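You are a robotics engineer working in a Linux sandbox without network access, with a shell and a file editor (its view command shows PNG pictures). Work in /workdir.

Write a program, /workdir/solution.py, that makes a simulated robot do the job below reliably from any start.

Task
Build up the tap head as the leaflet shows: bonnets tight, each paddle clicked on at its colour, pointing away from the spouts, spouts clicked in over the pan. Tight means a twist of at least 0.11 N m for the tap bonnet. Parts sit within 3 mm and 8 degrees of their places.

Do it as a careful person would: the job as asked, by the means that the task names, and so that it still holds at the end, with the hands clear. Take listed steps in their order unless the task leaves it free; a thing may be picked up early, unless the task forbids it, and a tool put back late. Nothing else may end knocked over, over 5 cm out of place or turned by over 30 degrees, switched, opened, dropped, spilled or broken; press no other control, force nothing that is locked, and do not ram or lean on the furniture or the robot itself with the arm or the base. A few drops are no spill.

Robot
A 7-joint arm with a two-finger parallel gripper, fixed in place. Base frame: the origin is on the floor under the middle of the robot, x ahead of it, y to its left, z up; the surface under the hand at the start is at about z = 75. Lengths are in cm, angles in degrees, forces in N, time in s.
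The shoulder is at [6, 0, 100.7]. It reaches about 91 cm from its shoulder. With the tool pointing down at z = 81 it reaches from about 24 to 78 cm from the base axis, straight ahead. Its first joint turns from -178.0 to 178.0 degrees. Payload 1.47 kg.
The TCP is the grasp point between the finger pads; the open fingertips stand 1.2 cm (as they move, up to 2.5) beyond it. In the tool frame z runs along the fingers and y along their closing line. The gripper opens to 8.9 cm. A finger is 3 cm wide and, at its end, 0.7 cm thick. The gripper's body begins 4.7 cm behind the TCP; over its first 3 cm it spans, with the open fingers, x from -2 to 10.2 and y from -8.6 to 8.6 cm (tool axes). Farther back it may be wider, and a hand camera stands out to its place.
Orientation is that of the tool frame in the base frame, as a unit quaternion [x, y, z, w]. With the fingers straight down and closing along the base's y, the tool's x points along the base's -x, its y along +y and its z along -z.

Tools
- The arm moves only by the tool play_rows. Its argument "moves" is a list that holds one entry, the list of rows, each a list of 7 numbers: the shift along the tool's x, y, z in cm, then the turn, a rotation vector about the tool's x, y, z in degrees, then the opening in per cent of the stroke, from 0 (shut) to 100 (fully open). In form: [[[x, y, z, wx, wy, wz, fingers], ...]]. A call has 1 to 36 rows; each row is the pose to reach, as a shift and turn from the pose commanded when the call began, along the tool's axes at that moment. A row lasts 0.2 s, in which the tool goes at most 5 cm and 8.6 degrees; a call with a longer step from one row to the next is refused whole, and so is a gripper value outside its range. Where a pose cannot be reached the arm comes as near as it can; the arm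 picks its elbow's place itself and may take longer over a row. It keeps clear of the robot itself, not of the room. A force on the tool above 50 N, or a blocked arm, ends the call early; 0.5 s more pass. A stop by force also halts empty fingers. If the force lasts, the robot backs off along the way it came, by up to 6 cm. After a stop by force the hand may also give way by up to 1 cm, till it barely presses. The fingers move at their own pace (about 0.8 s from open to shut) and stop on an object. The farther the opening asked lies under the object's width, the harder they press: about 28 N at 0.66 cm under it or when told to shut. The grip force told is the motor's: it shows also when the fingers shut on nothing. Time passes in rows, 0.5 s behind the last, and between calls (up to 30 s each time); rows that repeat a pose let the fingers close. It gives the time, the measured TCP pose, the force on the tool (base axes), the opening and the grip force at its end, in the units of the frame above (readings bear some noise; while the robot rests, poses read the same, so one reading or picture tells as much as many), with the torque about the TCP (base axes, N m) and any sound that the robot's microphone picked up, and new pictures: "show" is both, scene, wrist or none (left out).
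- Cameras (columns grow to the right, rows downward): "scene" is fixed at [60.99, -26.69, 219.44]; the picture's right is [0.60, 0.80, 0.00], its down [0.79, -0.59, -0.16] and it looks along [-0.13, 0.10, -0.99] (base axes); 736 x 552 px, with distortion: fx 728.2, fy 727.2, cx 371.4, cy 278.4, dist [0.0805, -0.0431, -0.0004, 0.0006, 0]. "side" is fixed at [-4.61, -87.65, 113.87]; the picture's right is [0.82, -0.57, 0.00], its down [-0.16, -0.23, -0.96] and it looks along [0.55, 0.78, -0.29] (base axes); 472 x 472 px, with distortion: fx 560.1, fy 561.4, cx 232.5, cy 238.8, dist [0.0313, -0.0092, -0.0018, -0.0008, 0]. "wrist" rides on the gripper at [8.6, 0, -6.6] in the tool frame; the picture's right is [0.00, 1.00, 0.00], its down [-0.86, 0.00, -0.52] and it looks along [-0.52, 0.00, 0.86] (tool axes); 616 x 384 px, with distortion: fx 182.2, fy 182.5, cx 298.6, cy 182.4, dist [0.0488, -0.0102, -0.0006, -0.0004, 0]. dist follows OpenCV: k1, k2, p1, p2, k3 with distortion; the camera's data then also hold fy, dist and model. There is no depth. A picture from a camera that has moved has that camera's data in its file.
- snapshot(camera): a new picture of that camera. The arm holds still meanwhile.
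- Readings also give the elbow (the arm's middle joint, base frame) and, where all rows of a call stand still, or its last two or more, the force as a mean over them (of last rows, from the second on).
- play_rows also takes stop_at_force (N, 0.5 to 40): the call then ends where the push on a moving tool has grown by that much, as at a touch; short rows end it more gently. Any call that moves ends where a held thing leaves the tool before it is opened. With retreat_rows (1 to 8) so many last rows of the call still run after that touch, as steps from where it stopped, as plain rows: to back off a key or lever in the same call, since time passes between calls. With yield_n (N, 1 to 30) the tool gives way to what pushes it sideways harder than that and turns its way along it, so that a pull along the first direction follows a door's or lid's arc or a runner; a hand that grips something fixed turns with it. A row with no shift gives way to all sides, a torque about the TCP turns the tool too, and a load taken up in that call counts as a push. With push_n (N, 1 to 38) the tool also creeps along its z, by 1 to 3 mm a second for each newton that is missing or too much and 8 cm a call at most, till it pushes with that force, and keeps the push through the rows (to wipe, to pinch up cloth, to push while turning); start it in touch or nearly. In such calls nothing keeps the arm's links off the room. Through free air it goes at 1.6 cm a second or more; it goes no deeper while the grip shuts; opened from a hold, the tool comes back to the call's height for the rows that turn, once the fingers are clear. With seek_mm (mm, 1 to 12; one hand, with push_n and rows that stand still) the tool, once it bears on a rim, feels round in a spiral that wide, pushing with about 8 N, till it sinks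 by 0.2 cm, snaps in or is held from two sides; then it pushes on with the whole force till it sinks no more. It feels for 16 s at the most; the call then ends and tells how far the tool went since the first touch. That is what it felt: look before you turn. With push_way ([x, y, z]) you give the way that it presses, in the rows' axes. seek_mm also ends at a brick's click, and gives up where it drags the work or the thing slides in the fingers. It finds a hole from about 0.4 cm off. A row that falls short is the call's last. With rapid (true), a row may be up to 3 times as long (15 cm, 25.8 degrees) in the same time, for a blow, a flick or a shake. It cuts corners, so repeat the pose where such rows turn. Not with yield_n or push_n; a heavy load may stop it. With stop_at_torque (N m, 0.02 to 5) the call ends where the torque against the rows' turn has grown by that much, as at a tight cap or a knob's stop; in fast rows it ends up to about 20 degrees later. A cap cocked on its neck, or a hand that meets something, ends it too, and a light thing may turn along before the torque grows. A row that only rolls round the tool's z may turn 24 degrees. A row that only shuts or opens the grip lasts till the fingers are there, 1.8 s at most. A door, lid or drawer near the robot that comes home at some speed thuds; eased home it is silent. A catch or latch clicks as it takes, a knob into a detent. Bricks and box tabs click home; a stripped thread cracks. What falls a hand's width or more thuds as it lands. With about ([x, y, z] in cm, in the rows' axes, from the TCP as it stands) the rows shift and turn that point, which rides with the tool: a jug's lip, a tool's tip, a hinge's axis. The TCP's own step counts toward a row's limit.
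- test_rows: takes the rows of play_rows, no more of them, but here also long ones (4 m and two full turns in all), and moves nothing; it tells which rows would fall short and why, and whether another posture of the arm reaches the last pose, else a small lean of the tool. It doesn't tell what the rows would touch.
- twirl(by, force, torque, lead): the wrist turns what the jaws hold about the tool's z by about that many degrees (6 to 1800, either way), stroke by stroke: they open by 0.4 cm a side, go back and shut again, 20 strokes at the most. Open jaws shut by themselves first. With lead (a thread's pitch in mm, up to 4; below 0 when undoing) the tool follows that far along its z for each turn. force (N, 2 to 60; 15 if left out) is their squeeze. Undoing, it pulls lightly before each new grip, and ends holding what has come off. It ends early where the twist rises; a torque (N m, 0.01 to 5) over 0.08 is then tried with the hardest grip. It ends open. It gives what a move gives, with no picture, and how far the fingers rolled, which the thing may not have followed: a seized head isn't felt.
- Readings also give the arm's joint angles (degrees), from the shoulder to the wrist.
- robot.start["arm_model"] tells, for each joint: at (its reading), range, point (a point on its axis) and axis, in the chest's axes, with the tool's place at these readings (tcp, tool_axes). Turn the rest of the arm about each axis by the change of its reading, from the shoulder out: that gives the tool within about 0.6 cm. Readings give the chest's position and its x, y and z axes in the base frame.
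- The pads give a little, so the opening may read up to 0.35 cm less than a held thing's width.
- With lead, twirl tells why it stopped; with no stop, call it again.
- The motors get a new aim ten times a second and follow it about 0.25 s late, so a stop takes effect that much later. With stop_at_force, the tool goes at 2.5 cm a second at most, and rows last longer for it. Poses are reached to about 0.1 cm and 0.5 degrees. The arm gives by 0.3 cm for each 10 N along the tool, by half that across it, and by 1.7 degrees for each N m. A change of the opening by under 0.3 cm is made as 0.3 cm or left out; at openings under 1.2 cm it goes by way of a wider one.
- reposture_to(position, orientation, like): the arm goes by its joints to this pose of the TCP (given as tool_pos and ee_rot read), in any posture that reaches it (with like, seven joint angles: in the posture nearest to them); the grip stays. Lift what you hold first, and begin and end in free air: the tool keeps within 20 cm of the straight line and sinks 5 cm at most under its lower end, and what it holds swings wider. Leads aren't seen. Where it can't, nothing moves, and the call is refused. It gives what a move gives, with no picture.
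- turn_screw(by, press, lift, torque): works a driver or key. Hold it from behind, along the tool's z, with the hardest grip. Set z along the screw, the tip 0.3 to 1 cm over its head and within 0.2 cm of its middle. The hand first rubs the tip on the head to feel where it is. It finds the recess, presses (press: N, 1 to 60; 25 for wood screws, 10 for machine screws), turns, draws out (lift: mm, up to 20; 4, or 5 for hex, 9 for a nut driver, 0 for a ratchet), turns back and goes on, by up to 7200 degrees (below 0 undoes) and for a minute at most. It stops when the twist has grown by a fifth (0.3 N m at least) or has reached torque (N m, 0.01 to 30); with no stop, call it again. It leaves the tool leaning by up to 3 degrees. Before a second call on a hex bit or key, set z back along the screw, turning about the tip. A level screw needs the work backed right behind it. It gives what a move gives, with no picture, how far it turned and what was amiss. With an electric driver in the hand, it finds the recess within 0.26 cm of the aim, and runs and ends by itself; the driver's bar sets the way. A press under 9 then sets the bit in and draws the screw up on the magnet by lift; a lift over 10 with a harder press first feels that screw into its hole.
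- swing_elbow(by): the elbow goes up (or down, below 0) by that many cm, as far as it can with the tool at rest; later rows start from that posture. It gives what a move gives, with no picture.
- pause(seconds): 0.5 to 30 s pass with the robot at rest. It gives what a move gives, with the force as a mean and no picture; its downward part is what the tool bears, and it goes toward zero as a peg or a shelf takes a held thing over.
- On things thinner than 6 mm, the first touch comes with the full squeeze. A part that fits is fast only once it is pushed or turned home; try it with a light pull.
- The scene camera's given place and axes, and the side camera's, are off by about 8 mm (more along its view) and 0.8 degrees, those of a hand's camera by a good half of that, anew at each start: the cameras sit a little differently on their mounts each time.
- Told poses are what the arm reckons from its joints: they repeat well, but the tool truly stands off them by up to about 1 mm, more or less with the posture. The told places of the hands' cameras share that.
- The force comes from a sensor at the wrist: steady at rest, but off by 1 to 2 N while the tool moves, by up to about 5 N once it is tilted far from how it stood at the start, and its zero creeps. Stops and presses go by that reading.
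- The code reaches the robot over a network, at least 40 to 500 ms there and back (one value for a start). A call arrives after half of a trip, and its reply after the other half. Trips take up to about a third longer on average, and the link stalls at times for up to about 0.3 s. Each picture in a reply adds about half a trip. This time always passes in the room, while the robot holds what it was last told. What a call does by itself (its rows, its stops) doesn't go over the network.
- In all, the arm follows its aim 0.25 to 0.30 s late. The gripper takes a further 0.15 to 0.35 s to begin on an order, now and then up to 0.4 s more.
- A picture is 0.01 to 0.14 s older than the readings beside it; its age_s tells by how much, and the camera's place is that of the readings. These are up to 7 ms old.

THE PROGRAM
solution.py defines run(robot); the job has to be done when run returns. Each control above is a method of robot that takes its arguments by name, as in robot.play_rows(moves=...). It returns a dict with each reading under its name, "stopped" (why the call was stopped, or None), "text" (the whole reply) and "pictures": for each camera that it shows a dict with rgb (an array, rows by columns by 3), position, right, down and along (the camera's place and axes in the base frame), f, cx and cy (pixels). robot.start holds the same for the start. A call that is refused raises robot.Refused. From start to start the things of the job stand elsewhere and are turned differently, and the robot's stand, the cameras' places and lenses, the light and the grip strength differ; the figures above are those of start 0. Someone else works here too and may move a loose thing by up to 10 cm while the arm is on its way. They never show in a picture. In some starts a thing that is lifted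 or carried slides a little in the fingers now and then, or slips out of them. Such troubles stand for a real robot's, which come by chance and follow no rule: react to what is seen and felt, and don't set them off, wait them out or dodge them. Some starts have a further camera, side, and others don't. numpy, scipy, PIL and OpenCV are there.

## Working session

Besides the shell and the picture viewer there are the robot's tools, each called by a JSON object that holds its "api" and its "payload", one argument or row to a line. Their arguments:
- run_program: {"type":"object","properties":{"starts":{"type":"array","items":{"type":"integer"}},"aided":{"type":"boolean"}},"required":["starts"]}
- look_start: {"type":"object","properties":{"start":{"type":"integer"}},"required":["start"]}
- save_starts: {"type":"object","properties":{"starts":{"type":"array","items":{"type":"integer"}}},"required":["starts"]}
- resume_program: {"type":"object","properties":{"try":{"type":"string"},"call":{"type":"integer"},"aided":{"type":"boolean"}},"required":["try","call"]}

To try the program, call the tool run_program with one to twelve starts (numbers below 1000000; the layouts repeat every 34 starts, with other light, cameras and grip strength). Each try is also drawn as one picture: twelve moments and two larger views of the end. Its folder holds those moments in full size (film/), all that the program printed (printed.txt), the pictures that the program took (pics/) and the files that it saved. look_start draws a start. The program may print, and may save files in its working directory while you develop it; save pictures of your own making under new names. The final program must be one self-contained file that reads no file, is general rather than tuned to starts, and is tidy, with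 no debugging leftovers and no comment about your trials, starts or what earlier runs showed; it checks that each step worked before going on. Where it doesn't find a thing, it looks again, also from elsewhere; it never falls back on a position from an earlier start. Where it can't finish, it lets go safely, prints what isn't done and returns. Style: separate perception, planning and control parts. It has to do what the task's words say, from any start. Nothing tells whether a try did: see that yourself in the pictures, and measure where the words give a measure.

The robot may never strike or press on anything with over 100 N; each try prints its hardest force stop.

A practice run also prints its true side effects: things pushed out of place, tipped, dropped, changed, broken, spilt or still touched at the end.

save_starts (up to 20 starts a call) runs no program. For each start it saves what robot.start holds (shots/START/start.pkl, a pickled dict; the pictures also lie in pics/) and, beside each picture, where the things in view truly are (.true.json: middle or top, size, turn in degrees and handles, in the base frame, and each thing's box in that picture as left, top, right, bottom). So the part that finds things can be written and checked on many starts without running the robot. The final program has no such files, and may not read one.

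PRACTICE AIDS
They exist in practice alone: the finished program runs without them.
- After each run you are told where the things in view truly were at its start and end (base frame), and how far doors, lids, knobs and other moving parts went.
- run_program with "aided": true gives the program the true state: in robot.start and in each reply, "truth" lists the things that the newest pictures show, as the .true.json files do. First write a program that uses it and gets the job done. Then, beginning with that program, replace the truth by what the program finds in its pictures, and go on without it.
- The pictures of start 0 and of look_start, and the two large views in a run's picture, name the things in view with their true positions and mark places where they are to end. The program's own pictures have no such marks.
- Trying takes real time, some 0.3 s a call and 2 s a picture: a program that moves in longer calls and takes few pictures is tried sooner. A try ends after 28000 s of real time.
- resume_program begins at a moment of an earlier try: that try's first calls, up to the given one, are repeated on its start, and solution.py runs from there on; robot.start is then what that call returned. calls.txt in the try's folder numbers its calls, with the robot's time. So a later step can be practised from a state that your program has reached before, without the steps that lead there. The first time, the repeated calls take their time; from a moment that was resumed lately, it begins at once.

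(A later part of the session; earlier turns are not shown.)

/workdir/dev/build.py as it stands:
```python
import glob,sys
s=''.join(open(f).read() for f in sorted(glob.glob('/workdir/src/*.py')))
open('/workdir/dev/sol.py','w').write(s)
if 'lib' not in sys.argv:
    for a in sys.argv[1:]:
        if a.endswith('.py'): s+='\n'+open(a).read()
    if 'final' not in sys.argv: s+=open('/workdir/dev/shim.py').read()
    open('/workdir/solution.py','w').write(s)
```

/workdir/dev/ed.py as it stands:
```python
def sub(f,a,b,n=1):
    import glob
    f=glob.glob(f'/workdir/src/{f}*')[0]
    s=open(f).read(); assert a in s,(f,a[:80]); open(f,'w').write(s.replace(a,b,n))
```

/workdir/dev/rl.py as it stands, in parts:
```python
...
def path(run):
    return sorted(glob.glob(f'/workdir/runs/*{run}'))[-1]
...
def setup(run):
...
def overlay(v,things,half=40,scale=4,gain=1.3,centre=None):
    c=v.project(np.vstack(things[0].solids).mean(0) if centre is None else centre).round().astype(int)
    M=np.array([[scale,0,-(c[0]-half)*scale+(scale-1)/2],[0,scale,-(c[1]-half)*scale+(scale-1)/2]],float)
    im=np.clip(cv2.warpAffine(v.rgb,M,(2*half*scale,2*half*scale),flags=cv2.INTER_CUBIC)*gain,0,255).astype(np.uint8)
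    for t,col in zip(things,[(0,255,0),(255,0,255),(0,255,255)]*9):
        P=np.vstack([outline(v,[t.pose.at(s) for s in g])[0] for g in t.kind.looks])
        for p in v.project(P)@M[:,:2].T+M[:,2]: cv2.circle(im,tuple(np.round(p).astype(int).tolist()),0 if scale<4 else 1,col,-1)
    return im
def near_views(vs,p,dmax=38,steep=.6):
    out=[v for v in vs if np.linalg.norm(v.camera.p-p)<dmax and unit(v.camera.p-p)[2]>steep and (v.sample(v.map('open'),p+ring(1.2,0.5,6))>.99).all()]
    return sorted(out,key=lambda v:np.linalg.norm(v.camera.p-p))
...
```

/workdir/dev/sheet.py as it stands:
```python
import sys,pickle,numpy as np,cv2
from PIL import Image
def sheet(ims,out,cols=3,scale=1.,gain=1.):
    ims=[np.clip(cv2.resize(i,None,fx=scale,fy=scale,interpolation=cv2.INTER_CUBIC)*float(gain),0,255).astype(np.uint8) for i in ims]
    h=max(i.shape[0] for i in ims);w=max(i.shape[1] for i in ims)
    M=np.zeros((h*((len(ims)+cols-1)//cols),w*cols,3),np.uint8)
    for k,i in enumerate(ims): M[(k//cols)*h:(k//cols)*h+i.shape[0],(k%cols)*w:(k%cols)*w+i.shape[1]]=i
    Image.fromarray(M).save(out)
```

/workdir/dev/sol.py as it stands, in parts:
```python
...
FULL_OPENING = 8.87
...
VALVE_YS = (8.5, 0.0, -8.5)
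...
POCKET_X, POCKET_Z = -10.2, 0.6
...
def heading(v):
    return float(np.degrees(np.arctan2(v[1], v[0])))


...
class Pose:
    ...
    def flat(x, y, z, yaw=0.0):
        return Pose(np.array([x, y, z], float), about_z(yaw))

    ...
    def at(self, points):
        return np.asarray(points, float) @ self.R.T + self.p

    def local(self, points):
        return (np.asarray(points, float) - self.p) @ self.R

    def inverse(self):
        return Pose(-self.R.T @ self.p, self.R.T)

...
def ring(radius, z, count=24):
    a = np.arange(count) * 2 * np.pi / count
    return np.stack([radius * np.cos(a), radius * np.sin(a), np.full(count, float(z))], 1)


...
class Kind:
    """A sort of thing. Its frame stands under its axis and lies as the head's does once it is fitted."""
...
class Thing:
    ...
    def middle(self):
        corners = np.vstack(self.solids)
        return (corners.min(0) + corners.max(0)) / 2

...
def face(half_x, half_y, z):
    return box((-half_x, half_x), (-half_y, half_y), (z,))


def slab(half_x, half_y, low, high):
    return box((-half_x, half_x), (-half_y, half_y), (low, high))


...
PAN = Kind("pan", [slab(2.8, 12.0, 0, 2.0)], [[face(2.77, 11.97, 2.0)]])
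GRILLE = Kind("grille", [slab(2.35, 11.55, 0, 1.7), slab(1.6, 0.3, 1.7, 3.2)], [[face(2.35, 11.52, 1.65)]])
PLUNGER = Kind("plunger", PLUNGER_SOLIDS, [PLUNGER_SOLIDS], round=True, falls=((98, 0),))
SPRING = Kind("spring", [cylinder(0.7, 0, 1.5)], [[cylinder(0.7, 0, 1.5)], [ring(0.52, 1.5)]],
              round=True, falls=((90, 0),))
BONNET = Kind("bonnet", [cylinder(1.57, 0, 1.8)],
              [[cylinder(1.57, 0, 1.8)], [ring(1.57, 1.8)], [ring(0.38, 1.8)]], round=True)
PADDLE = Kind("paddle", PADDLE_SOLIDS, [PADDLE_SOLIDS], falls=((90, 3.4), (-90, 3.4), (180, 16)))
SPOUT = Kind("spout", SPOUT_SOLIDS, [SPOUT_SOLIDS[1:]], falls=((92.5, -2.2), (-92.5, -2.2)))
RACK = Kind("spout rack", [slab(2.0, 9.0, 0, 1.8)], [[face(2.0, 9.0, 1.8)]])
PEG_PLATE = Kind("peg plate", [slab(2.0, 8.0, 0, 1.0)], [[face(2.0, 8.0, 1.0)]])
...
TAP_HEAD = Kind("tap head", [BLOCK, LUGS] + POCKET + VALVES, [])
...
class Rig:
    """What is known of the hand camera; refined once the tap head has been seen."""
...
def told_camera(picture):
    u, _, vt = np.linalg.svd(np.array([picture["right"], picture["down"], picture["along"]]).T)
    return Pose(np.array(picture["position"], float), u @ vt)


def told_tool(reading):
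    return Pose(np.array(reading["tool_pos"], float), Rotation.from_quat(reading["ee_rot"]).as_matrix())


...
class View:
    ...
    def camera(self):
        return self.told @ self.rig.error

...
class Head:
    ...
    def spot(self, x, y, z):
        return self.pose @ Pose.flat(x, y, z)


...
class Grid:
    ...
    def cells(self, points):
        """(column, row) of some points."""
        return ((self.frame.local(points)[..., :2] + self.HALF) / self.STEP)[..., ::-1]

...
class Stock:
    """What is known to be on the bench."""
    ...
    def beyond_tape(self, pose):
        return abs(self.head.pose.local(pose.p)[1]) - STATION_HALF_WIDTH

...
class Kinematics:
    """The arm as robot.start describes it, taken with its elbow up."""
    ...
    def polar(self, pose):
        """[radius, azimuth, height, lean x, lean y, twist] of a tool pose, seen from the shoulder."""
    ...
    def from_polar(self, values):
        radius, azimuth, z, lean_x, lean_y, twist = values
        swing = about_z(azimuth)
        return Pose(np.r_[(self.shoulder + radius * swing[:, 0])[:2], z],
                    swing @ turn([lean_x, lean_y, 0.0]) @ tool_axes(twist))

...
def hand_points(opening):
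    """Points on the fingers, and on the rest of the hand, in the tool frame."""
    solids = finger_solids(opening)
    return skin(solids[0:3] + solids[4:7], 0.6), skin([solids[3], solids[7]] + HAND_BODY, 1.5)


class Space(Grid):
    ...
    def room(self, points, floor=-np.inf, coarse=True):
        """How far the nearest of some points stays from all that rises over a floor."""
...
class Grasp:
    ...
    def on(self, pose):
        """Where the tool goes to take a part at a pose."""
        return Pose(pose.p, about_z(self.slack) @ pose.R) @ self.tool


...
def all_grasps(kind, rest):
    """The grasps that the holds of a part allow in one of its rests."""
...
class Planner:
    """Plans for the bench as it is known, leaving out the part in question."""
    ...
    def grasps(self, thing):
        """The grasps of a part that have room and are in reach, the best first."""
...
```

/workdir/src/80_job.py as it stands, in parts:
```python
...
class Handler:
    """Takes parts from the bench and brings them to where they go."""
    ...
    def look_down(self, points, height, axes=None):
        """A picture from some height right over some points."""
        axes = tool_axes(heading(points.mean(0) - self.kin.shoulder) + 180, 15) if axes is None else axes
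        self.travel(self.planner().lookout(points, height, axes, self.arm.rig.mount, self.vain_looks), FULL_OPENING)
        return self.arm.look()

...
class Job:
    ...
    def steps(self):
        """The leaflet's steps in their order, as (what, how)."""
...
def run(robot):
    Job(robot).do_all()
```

```bash
cd /workdir && dev/py - <<'E'
from ed import sub
sub('80','thing = replace(self.part, pose=pose)\n        if thing.kind is SPOUT','thing = replace(self.part, pose=pose, support=1.0)\n        if thing.kind is SPOUT')
sub('30','0.05 * max(self.beyond_tape(thing.pose), 0)','0.06 * max(self.beyond_tape(thing.pose) + 2, 0)')
E
python dev/build.py lib; cat > dev/dry.py <<'E'
"""dry run of the planning over recorded stocks"""
from rl import *
import os,sys,time
KINDS={k.name:k for k in (PAN,GRILLE,PLUNGER,SPRING,BONNET,PADDLE,SPOUT,RACK,PEG_PLATE,TAP_HEAD)}
def load_stock(f):
    hp,hR,hc,things,nf,unk,T=pickle.load(open(f,'rb')); head=Head(Pose(hp,hR),hc)
    things=[Thing(KINDS.get(n) or Kind(n,sol,[]),Pose(p,R),c,s) for n,p,R,c,s,sol in things]
    T=[Thing(KINDS[n],Pose(p,R),support=.8) for n,p,R in T]
    loose=[t for t in things[nf:] if t.kind is not SPRING]+[t for t in T if t.kind is SPRING]
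    return Stock(head,things[:nf],loose,unk.astype(np.float32))
def fake(st,s):
    kin=Kinematics(s); head=st.head; mount=told_tool(s).inverse()@told_camera(s['pictures']['wrist']); out=[]
    home=kin.from_polar([45,heading(head.pose.p-kin.shoulder),100,0,0,180])
    class A:
        kinematics=kin; rig=Rig(mount); opening=FULL_OPENING; grip=FULL_OPENING; aim=home; reading={'grip_force':0,'joint angles':[0]*7,'stopped':'twist'}; sounds=[]; gripping=True
        pose=property(lambda s:s.aim); wrist=property(lambda s:180-kin.polar(s.aim)[5])
        def follow(s,p,speed=0): s.aim=p[-1]; s.opening=s.grip
        def move(s,g,speed=0): s.aim=g
        def feel(s,g,*a): s.aim=g; return False
        def set_grip(s,o): s.grip=o; s.opening=max(o,0)
        def look(s): pass
        def load(s): return 0
        def spiral_in(s,g,r): s.aim=g
        def press(s,*a,**k): pass
        def roll(s,*a,**k): return 200
        def twirl(s,*a,**k): return 880
    job=Job.__new__(Job); arm=job.arm=A(); h=job.hands=Handler(arm,st); job.head=head; job.stock=st; job.again=False; job.clicked=[]
    h.confirm=lambda *a:None; sol.print=lambda *a:None; sol.support_of=lambda *a:1; sol.fitted_part=lambda p,v:p
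    job.click=lambda p,f: job.clicked.append(p); job.look_round=lambda:None
    h.insert=lambda seat,*a,**k: arm.move(seat); h.short_of=lambda s:0
    take=h.take
    def take2(t,g,v):
        arm.set_grip=lambda o:(setattr(arm,'grip',o),setattr(arm,'opening',g.width)); take(t,g,v); del arm.set_grip
    h.take=take2
    h.search_springs=lambda area,hx,hy:(h.look_down(area.at(face(hx,hy,1.5)),13),[t for t in st.loose if t.kind is SPRING and (np.abs(area.local(t.middle)[:2])<[hx+1,hy+1]).all()])[1]
    aside_=h.move_aside
    def aside(t,*a):
        if not (t.kind is SPRING and t.bottom>75.3): out.append(f'(stage {t.name}{head.pose.local(t.middle)[:2].round().astype(int).tolist()}{t.rest or ""})')
        job.last=t; return aside_(t,*a)
    h.move_aside=aside
    insp=h.inspect
    def insp2(t): job.last=t; return insp(t)
    h.inspect=insp2
    job.comb_for_springs=lambda:[]
    return job,out,home
def dry(f,verbose=False):
    st=load_stock(f); run=os.path.basename(f)[6:-6]; job,out,home=fake(st,load(run)[0][2]); job.last=None
    for what,step in job.steps():
        for k in range(3):
            try: step(); break
            except Trouble as e:
                t=job.last; out.append(f'FAIL {what[8:22]} {t and st.head.pose.local(t.middle)[:2].round().tolist()} r{job.arm.kinematics.polar(t.pose)[0] if t else 0:.0f}: {e}')
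                if verbose: import traceback; traceback.print_exc(); return job
                job.hands.part=job.hands.grasp=None; job.arm.aim=home; job.arm.__dict__.pop('set_grip',0)
                if 'in sight' in str(e): break
    return f"{run} L{int(run.split('t')[-1])%34} {' | '.join(dict.fromkeys(out))}" if out else ''
if __name__=='__main__':
    from multiprocessing import Pool
    cv2.setNumThreads(1)
    fs={int(f.split('start')[1].split('_')[0])%34:f for f in sorted(glob.glob('/tmp/stock_*_0.pkl'))}; print(sorted(set(range(34))-set(fs)),'missing')
    with Pool(2) as p:
        for r in p.imap(dry,[f'/tmp/stock_{a}_0.pkl' for a in sys.argv[1:]] or [fs[k] for k in sorted(fs)]):
            if r: print(r[:420],flush=True)
E
dev/py dev/surveys.py 022_start13{6,7,8,9} 022_start14{0,1,2,3} | grep -v "^022_start1.. [12]" | cut -c1-200; time dev/py dev/dry.py
```

```text
022_start137 0 false yellow paddle[22, -43]0.47
022_start138 0 false spring[-13, 21]0.25
022_start139 0 false spring[1, 20]0.24
022_start142 0 false yellow paddle[23, -44]0.51
[9, 17, 18, 20, 22, 23, 26, 27, 29, 30, 31, 33] missing
022_start136 L0 FAIL the pan [-25.0, 16.0] r28: the pan does not show at its place | (stage pan[-10, 0]) | FAIL the pan [-10.0, 0.0] r39: the pan cannot be got at | FAIL the grille [-20.0, -24.0] r41: the grille does not show at its place | FAIL the grille [-10.0, 0.0] r39: the grille does not show at its place
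022_start137 L1 FAIL the pan [-22.0, 16.0] r35: the pan does not show at its place | (stage pan[-10, 0]) | FAIL the pan [-10.0, -0.0] r36: the pan cannot be got at | FAIL the grille [-22.0, -10.0] r23: the grille does not show at its place | FAIL the grille [-10.0, 0.0] r36: the grille does not show at its place
022_start138 L2 FAIL the pan [-25.0, 13.0] r34: the pan does not show at its place | (stage pan[-10, 0]) | FAIL the pan [-10.0, 0.0] r41: the pan cannot be got at | FAIL the grille [-24.0, -14.0] r26: the grille does not show at its place | FAIL the grille [-10.0, 0.0] r41: the grille does not show at its place
022_start139 L3 FAIL the pan [-24.0, 13.0] r32: the pan does not show at its place | (stage pan[-10, 0]) | FAIL the pan [-10.0, 0.0] r40: the pan cannot be got at | FAIL the grille [-23.0, -18.0] r29: the grille does not show at its place | FAIL the grille [-10.0, 0.0] r40: the grille does not show at its place
022_start140 L4 FAIL the pan [-21.0, 14.0] r31: the pan does not show at its place | (stage pan[-10, 0]) | FAIL the pan [-10.0, 0.0] r35: the pan cannot be got at | FAIL the grille [-19.0, -13.0] r27: the grille does not show at its place | FAIL the grille [-10.0, -0.0] r35: the grille does not show at its place
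022_start141 L5 FAIL the pan [-23.0, 13.0] r43: the pan does not show at its place | (stage pan[-10, 0]) | FAIL the pan [-10.0, 0.0] r51: the pan cannot be got at | FAIL the grille [-26.0, -20.0] r38: the grille does not show at its place | FAIL the grille [-10.0, 0.0] r51: the grille does not show at its place | (stage blue paddle[15, -20])
022_start142 L6 FAIL the pan [-26.0, 15.0] r36: the pan does not show at its place | (stage pan[-10, 0]) | FAIL the pan [-10.0, 0.0] r45: the pan cannot be got at | FAIL the grille [-25.0, -17.0] r31: the grille does not show at its place | FAIL the grille [-10.0, -0.0] r45: the grille does not show at its place
022_start143 L7 FAIL the pan [-22.0, 14.0] r29: the pan does not show at its place | (stage pan[-10, 0]) | FAIL the pan [-10.0, -0.0] r40: the pan cannot be got at | FAIL the grille [-23.0, -17.0] r34: the grille does not show at its place | FAIL the grille [-10.0, -0.0] r40: the grille does not show at its place
019_start110 L8 FAIL the pan [-24.0, 14.0] r35: the pan does not show at its place | (stage pan[-10, 0]) | FAIL the pan [-10.0, 0.0] r46: the pan cannot be got at | FAIL the grille [-22.0, -14.0] r37: the grille does not show at its place | FAIL the grille [-10.0, 0.0] r46: the grille does not show at its place
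018_start112 L10 FAIL the pan [-22.0, 21.0] r42: the pan does not show at its place | (stage pan[-10, 0]) | FAIL the pan [-10.0, -0.0] r41: the pan cannot be got at | FAIL the grille [-26.0, -13.0] r24: the grille does not show at its place | FAIL the grille [-10.0, 0.0] r41: the grille does not show at its place | (stage spring[-3, 31]1)
018_start113 L11 FAIL the pan [-21.0, 8.0] r37: the pan does not show at its place | (stage pan[-10, 0]) | FAIL the pan [-10.0, -0.0] r42: the pan cannot be got at | FAIL the grille [-25.0, -20.0] r25: the grille does not show at its place | FAIL the grille [-10.0, 0.0] r42: the grille does not show at its place | (stage spring[-15, 11]1) | (stage spring[-22, 16]1) | (stage spring[-21, 12]1) | (stage spring[-21, 16]1
019_start114 L12 FAIL the pan [-25.0, 12.0] r31: the pan does not show at its place | (stage pan[-10, 0]) | FAIL the pan [-10.0, 0.0] r40: the pan cannot be got at | FAIL the grille [-23.0, -16.0] r28: the grille does not show at its place | FAIL the grille [-10.0, -0.0] r40: the grille does not show at its place
021_start115 L13 FAIL the pan [-22.0, 16.0] r45: the pan does not show at its place | (stage pan[-10, 0]) | FAIL the pan [-10.0, 0.0] r51: the pan cannot be got at | FAIL the grille [-21.0, -19.0] r43: the grille does not show at its place | FAIL the grille [-10.0, 0.0] r51: the grille does not show at its place
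020_start116 L14 FAIL the pan [-22.0, 24.0] r30: the pan does not show at its place | (stage pan[-10, 0]) | FAIL the pan [-10.0, 0.0] r35: the pan cannot be got at | FAIL the grille [-24.0, -10.0] r25: the grille does not show at its place | FAIL the grille [-10.0, -0.0] r35: the grille does not show at its place
019_start117 L15 FAIL the pan [-24.0, 19.0] r32: the pan does not show at its place | (stage pan[-10, 0]) | FAIL the pan [-10.0, 0.0] r39: the pan cannot be got at | FAIL the grille [-21.0, -13.0] r31: the grille does not show at its place | FAIL the grille [-10.0, 0.0] r39: the grille does not show at its place
019_start118 L16 FAIL the pan [-26.0, 7.0] r33: the pan does not show at its place | (stage pan[-10, 0]) | FAIL the pan [-10.0, -0.0] r42: the pan cannot be got at | FAIL the grille [-12.0, -35.0] r42: the grille does not show at its place | FAIL the grille [-10.0, -0.0] r42: the grille does not show at its place
017_start87 L19 FAIL the pan [-20.0, 15.0] r35: the pan does not show at its place | (stage pan[-10, 0]) | FAIL the pan [-10.0, -0.0] r41: the pan cannot be got at | FAIL the grille [-24.0, -17.0] r31: the grille does not show at its place | FAIL the grille [-10.0, -0.0] r41: the grille does not show at its place | (stage spring[-9, 31]1) | (stage spring[-5, 32]1) | (stage spring[-7, 34]1) | (stage spring[-9, 36]1)
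017_start89 L21 FAIL the pan [-25.0, 17.0] r38: the pan does not show at its place | (stage pan[-10, 0]) | FAIL the pan [-10.0, 0.0] r41: the pan cannot be got at | FAIL the grille [-25.0, -11.0] r24: the grille does not show at its place | FAIL the grille [-10.0, 0.0] r41: the grille does not show at its place | (stage spring[7, -30]1) | (stage spring[7, -34]1) | FAIL the spring of  [7.0, -34.0] r61: no grasp fits t
017_start92 L24 FAIL the pan [-20.0, 19.0] r43: the pan does not show at its place | (stage pan[-10, 0]) | FAIL the pan [-10.0, -0.0] r46: the pan cannot be got at | FAIL the grille [-23.0, -16.0] r35: the grille does not show at its place | FAIL the grille [-10.0, -0.0] r46: the grille does not show at its place | (stage spring[-15, -8]1) | (stage spring[-20, 4]1) | (stage yellow paddle[-14, -32])
017_start93 L25 FAIL the pan [-23.0, 15.0] r39: the pan does not show at its place | (stage pan[-10, 0]) | FAIL the pan [-10.0, -0.0] r46: the pan cannot be got at | FAIL the grille [-21.0, -17.0] r37: the grille does not show at its place | FAIL the grille [-10.0, -0.0] r46: the grille does not show at its place
017_start96 L28 FAIL the pan [-21.0, 13.0] r44: the pan does not show at its place | (stage pan[-10, 0]) | FAIL the pan [-10.0, 0.0] r47: the pan cannot be got at | FAIL the grille [-23.0, -16.0] r31: the grille does not show at its place | FAIL the grille [-10.0, 0.0] r47: the grille does not show at its place | (stage spring[-7, 15]1) | FAIL the spring of  [-7.0, 15.0] r56: the spring cannot be got at
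018_start134 L32 FAIL the pan [-23.0, 14.0] r44: the pan does not show at its place | (stage pan[-10, 0]) | FAIL the pan [-10.0, 0.0] r50: the pan cannot be got at | FAIL the grille [-23.0, -12.0] r37: the grille does not show at its place | FAIL the grille [-10.0, 0.0] r50: the grille does not show at its place
real	2m32.373s
user	4m38.773s
sys	0m1.493s
```

```bash
cd /workdir && python - <<'E'
s=open('dev/dry.py').read()
s=s.replace("sol.fitted_part=lambda p,v:p","sol.fitted_part=lambda p,v:replace(p,support=1)")
s=s.replace("def fake(st,s):","""_settled=Thing.settled
def settled(t,floor):
    if t.kind is SPRING and abs(t.pose.R[2,2])>.75: return replace(t,pose=Pose.flat(*t.middle[:2],floor))
    return _settled(t,floor)
Thing.settled=settled
def fake(st,s):""")
open('dev/dry.py','w').write(s)
E
dev/py dev/dry.py | cut -c1-300; cat > /tmp/a.py <<'E'
from dry import *
st=load_stock('/tmp/stock_022_start139_0.pkl'); kin=Kinematics(load('022_start139')[0][2]); head=st.head
for t in st.loose: print(t.name,head.pose.local(t.pose.p if 'leaf' in t.name else t.middle).round(1),end='; ')
t=Thing(PAN,head.spot(POCKET_X,0,.6)); st.loose.append(t); P=Planner(kin,st,t)
for g in all_grasps(PAN,0):
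    f,b=hand_points(round(g.opening,1)); p=g.on(t.pose); print(g.opening,round(P.space.room(p.at(f),t.bottom,False),2),round(P.space.room(p.at(b)),2),end=' | ')
E
dev/py /tmp/a.py
```

```text
[9, 17, 18, 20, 22, 23, 26, 27, 29, 30, 31, 33] missing
022_start141 L5 (stage blue paddle[15, -20])
018_start112 L10 (stage spring[-3, 31]1)
018_start113 L11 (stage spring[-15, 11]1) | (stage spring[-22, 16]1)
017_start87 L19 (stage spring[-9, 31]1)
017_start92 L24 (stage spring[-15, -8]1) | (stage spring[-20, 4]1) | (stage yellow paddle[-14, -32])
017_start96 L28 (stage spring[-7, 15]1) | FAIL the spring of  [-7.0, 15.0] r56: the spring cannot be got at
leaflet [13.5 -1.1  0. ]; pan [-23.8  13.3   1. ]; spout rack [ -6.9 -24.3   0.9]; peg plate [-6.8 21.5  0.5]; grille [-22.7 -17.6   1.6]; spout [ -0.6 -26.1   4.2]; spout [ -6.5 -27.2   4.2]; spout [-12.4 -28.4   4.2]; red paddle [-17.9 -34.7   0.9]; yellow paddle [-12.  -43.9   0.9]; blue paddle [ 14.4 -31.3   0.9]; plunger [-4.  26.1  2.3]; plunger [ 6.5 20.9  2.3]; plunger [6.9 0.8 2.3]; bonnet [-13.   37.7   0.9]; bonnet [-6.2 31.4  0.9]; bonnet [14.5 34.5  0.9]; spring [ 7.2 -8.6  0.7]; spring [-8.2 42.5  0.7]; spring [-17.6  12.8   0.7]; 7.199999999999999 -1.0 1.59 | 6.3 -0.46 1.5 | 7.199999999999999 -1.0 1.99 | 6.3 -0.06 1.77 | 7.199999999999999 -1.0 1.61 | 6.3 -0.59 1.74 | 7.199999999999999 -1.0 1.85 | 6.3 -0.35 1.98 | 7.199999999999999 -1.0 1.61 | 6.3 -0.59 1.74 | 7.199999999999999 -1.0 1.85 | 6.3 -0.35 1.98 | 7.199999999999999 -1.0 1.59 | 6.3 -0.46 1.5 | 7.199999999999999 -1.0 1.99 | 6.3 -0.06 1.77 | 7.199999999999999 -1.0 1.61 | 6.3 -0.59 1.74 | 7.199999999999999 -1.0 1.85 | 6.3 -0.35 1.98 | 7.199999999999999 -1.0 1.61 | 6.3 -0.59 1.74 | 7.199999999999999 -1.0 1.85 | 6.3 -0.35 1.98 | 
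```

```bash
cd /workdir && cat > /tmp/a.py <<'E'
from dry import *
run='017_start96'
st=load_stock(f'/tmp/stock_{run}_0.pkl'); kin=Kinematics(load(run)[0][2]); head=st.head
st.fixed+=[Thing(PAN,head.spot(POCKET_X,0,.6))]+[Thing(PLUNGER,head.spot(0,y,4.6)) for y in VALVE_YS]
st.loose=[t for t in st.loose if t.kind not in (PAN,GRILLE,PLUNGER)]
t=[t for t in st.loose if t.kind is SPRING and t.rest][0]; print(head.pose.local(t.middle),head.pose.R.T@t.pose.R[:,2]); P=Planner(kin,st,t)
res=[]
for g in all_grasps(SPRING,1):
    f,b=hand_points(round(g.opening,1)); p=g.on(t.pose); res.append((round(float(P.space.room(p.at(f),t.bottom,False)),2),round(float(P.space.room(p.at(b))),2),g.width,round(g.opening,1),round(g.cost,1)))
print(sorted(res)[::-1][:8],len(list(P.grasps(t))))
log,vs,rig,head=setup(run); v=near_views(vs,t.middle)
H=P.space.heights; c=P.space.cells(t.middle).round().astype(int); im=cv2.resize(np.clip(H[c[1]-25:c[1]+25,c[0]-25:c[0]+25]*60,0,255),None,fx=8,fy=8,interpolation=0)[::-1,::-1]
sheet([overlay(x,[t],40,5) for x in v[:2]]+[np.dstack([im]*3)],'v/a.png')
E
dev/py /tmp/a.py
```

```text
[-7.01558393 14.51883992  0.76350646] [-1.49319660e-02  9.99888512e-01  6.12323400e-17]
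[(-0.06, 1.84, 1.4, 3.0, np.float64(6.6)), (-0.06, 1.84, 1.4, 3.0, np.float64(6.6)), (-0.06, 1.84, 1.4, 3.0, np.float64(6.2)), (-0.06, 1.84, 1.4, 3.0, np.float64(6.2)), (-0.09, 1.81, 1.4, 2.1, np.float64(7.0)), (-0.09, 1.81, 1.4, 2.1, np.float64(7.0)), (-0.09, 1.81, 1.4, 2.1, np.float64(6.6)), (-0.09, 1.81, 1.4, 2.1, np.float64(6.6))] 0
```

View /workdir/v/a.png

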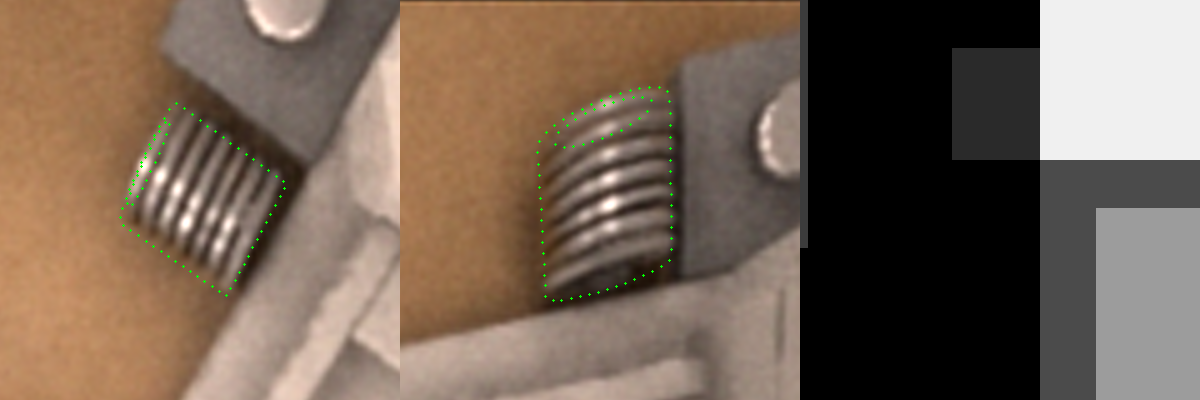

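```bash
cd /workdir && cat > /tmp/a.py <<'E'
from rl import *
log,vs,rig,head=setup('022_start136')
ims=[]
for s in (1,-1):
    p=head.spot(-4.7,s*14.6,0)
    V=near_views(vs,p.p,25,.45)
    V=[v for v in V if s*head.pose.local(v.camera.p)[1]>11]
    V=sorted(V,key=lambda v:head.pose.local(v.camera.p)[0]); V=[V[0],V[len(V)//2],V[-1]]
    for v in V:
        print(head.pose.local(v.camera.p).round())
        K=Kind('l',[],[[face(1.3,1.1,0.3).copy()],[ring(.5,.6)]])
        ims.append(overlay(v,[Thing(Kind('l',[slab(1.3,1.1,0,.3)],[[face(1.3,1.0,0.3)],[ring(.45,.55)]]),head.spot(-4.7,s*14.5,0))],28,8))
sheet(ims,'v/a.png')
E
dev/py /tmp/a.py
```

```text
[-11.  30.  14.]
[-1. 18. 21.]
[10. 24. 15.]
[-12. -29.  17.]
[ -8. -13.  23.]
[  9. -12.  20.]
```

View /workdir/v/a.png

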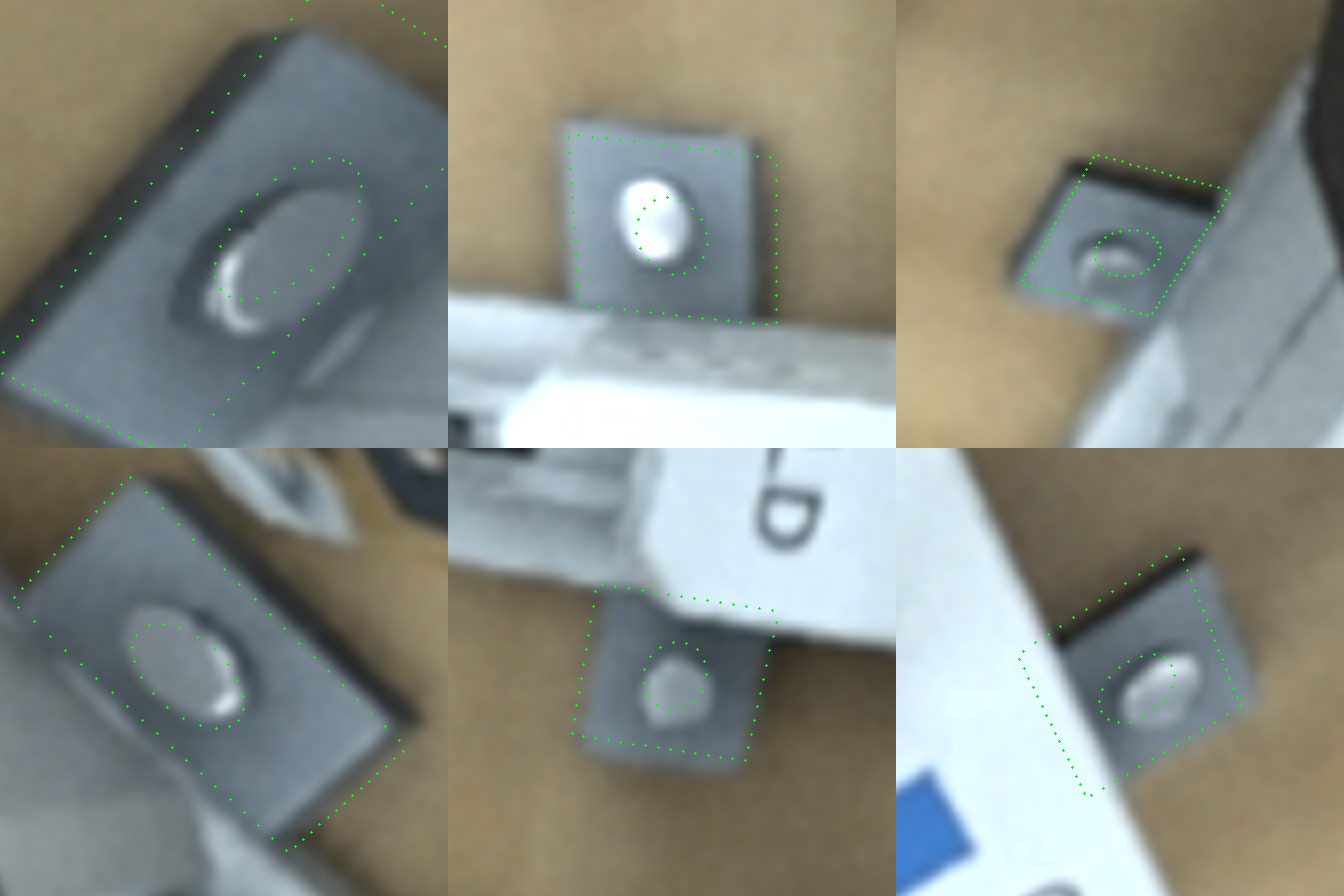

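```bash
cd /workdir && wc -l src/* && cat dev/build.py
```

```text
   146 src/00_head.py
   110 src/05_kinds.py
   152 src/10_view.py
   134 src/20_taphead.py
   104 src/25_fit.py
    67 src/27_spring.py
   361 src/30_bench.py
    55 src/35_check.py
   103 src/50_kin.py
   305 src/55_plan.py
   155 src/70_arm.py
   531 src/80_job.py
  2223 total
import glob,sys
s=''.join(open(f).read() for f in sorted(glob.glob('/workdir/src/*.py')))
open('/workdir/dev/sol.py','w').write(s)
if 'lib' not in sys.argv:
    for a in sys.argv[1:]:
        if a.endswith('.py'): s+='\n'+open(a).read()
    if 'final' not in sys.argv: s+=open('/workdir/dev/shim.py').read()
    open('/workdir/solution.py','w').write(s)
```

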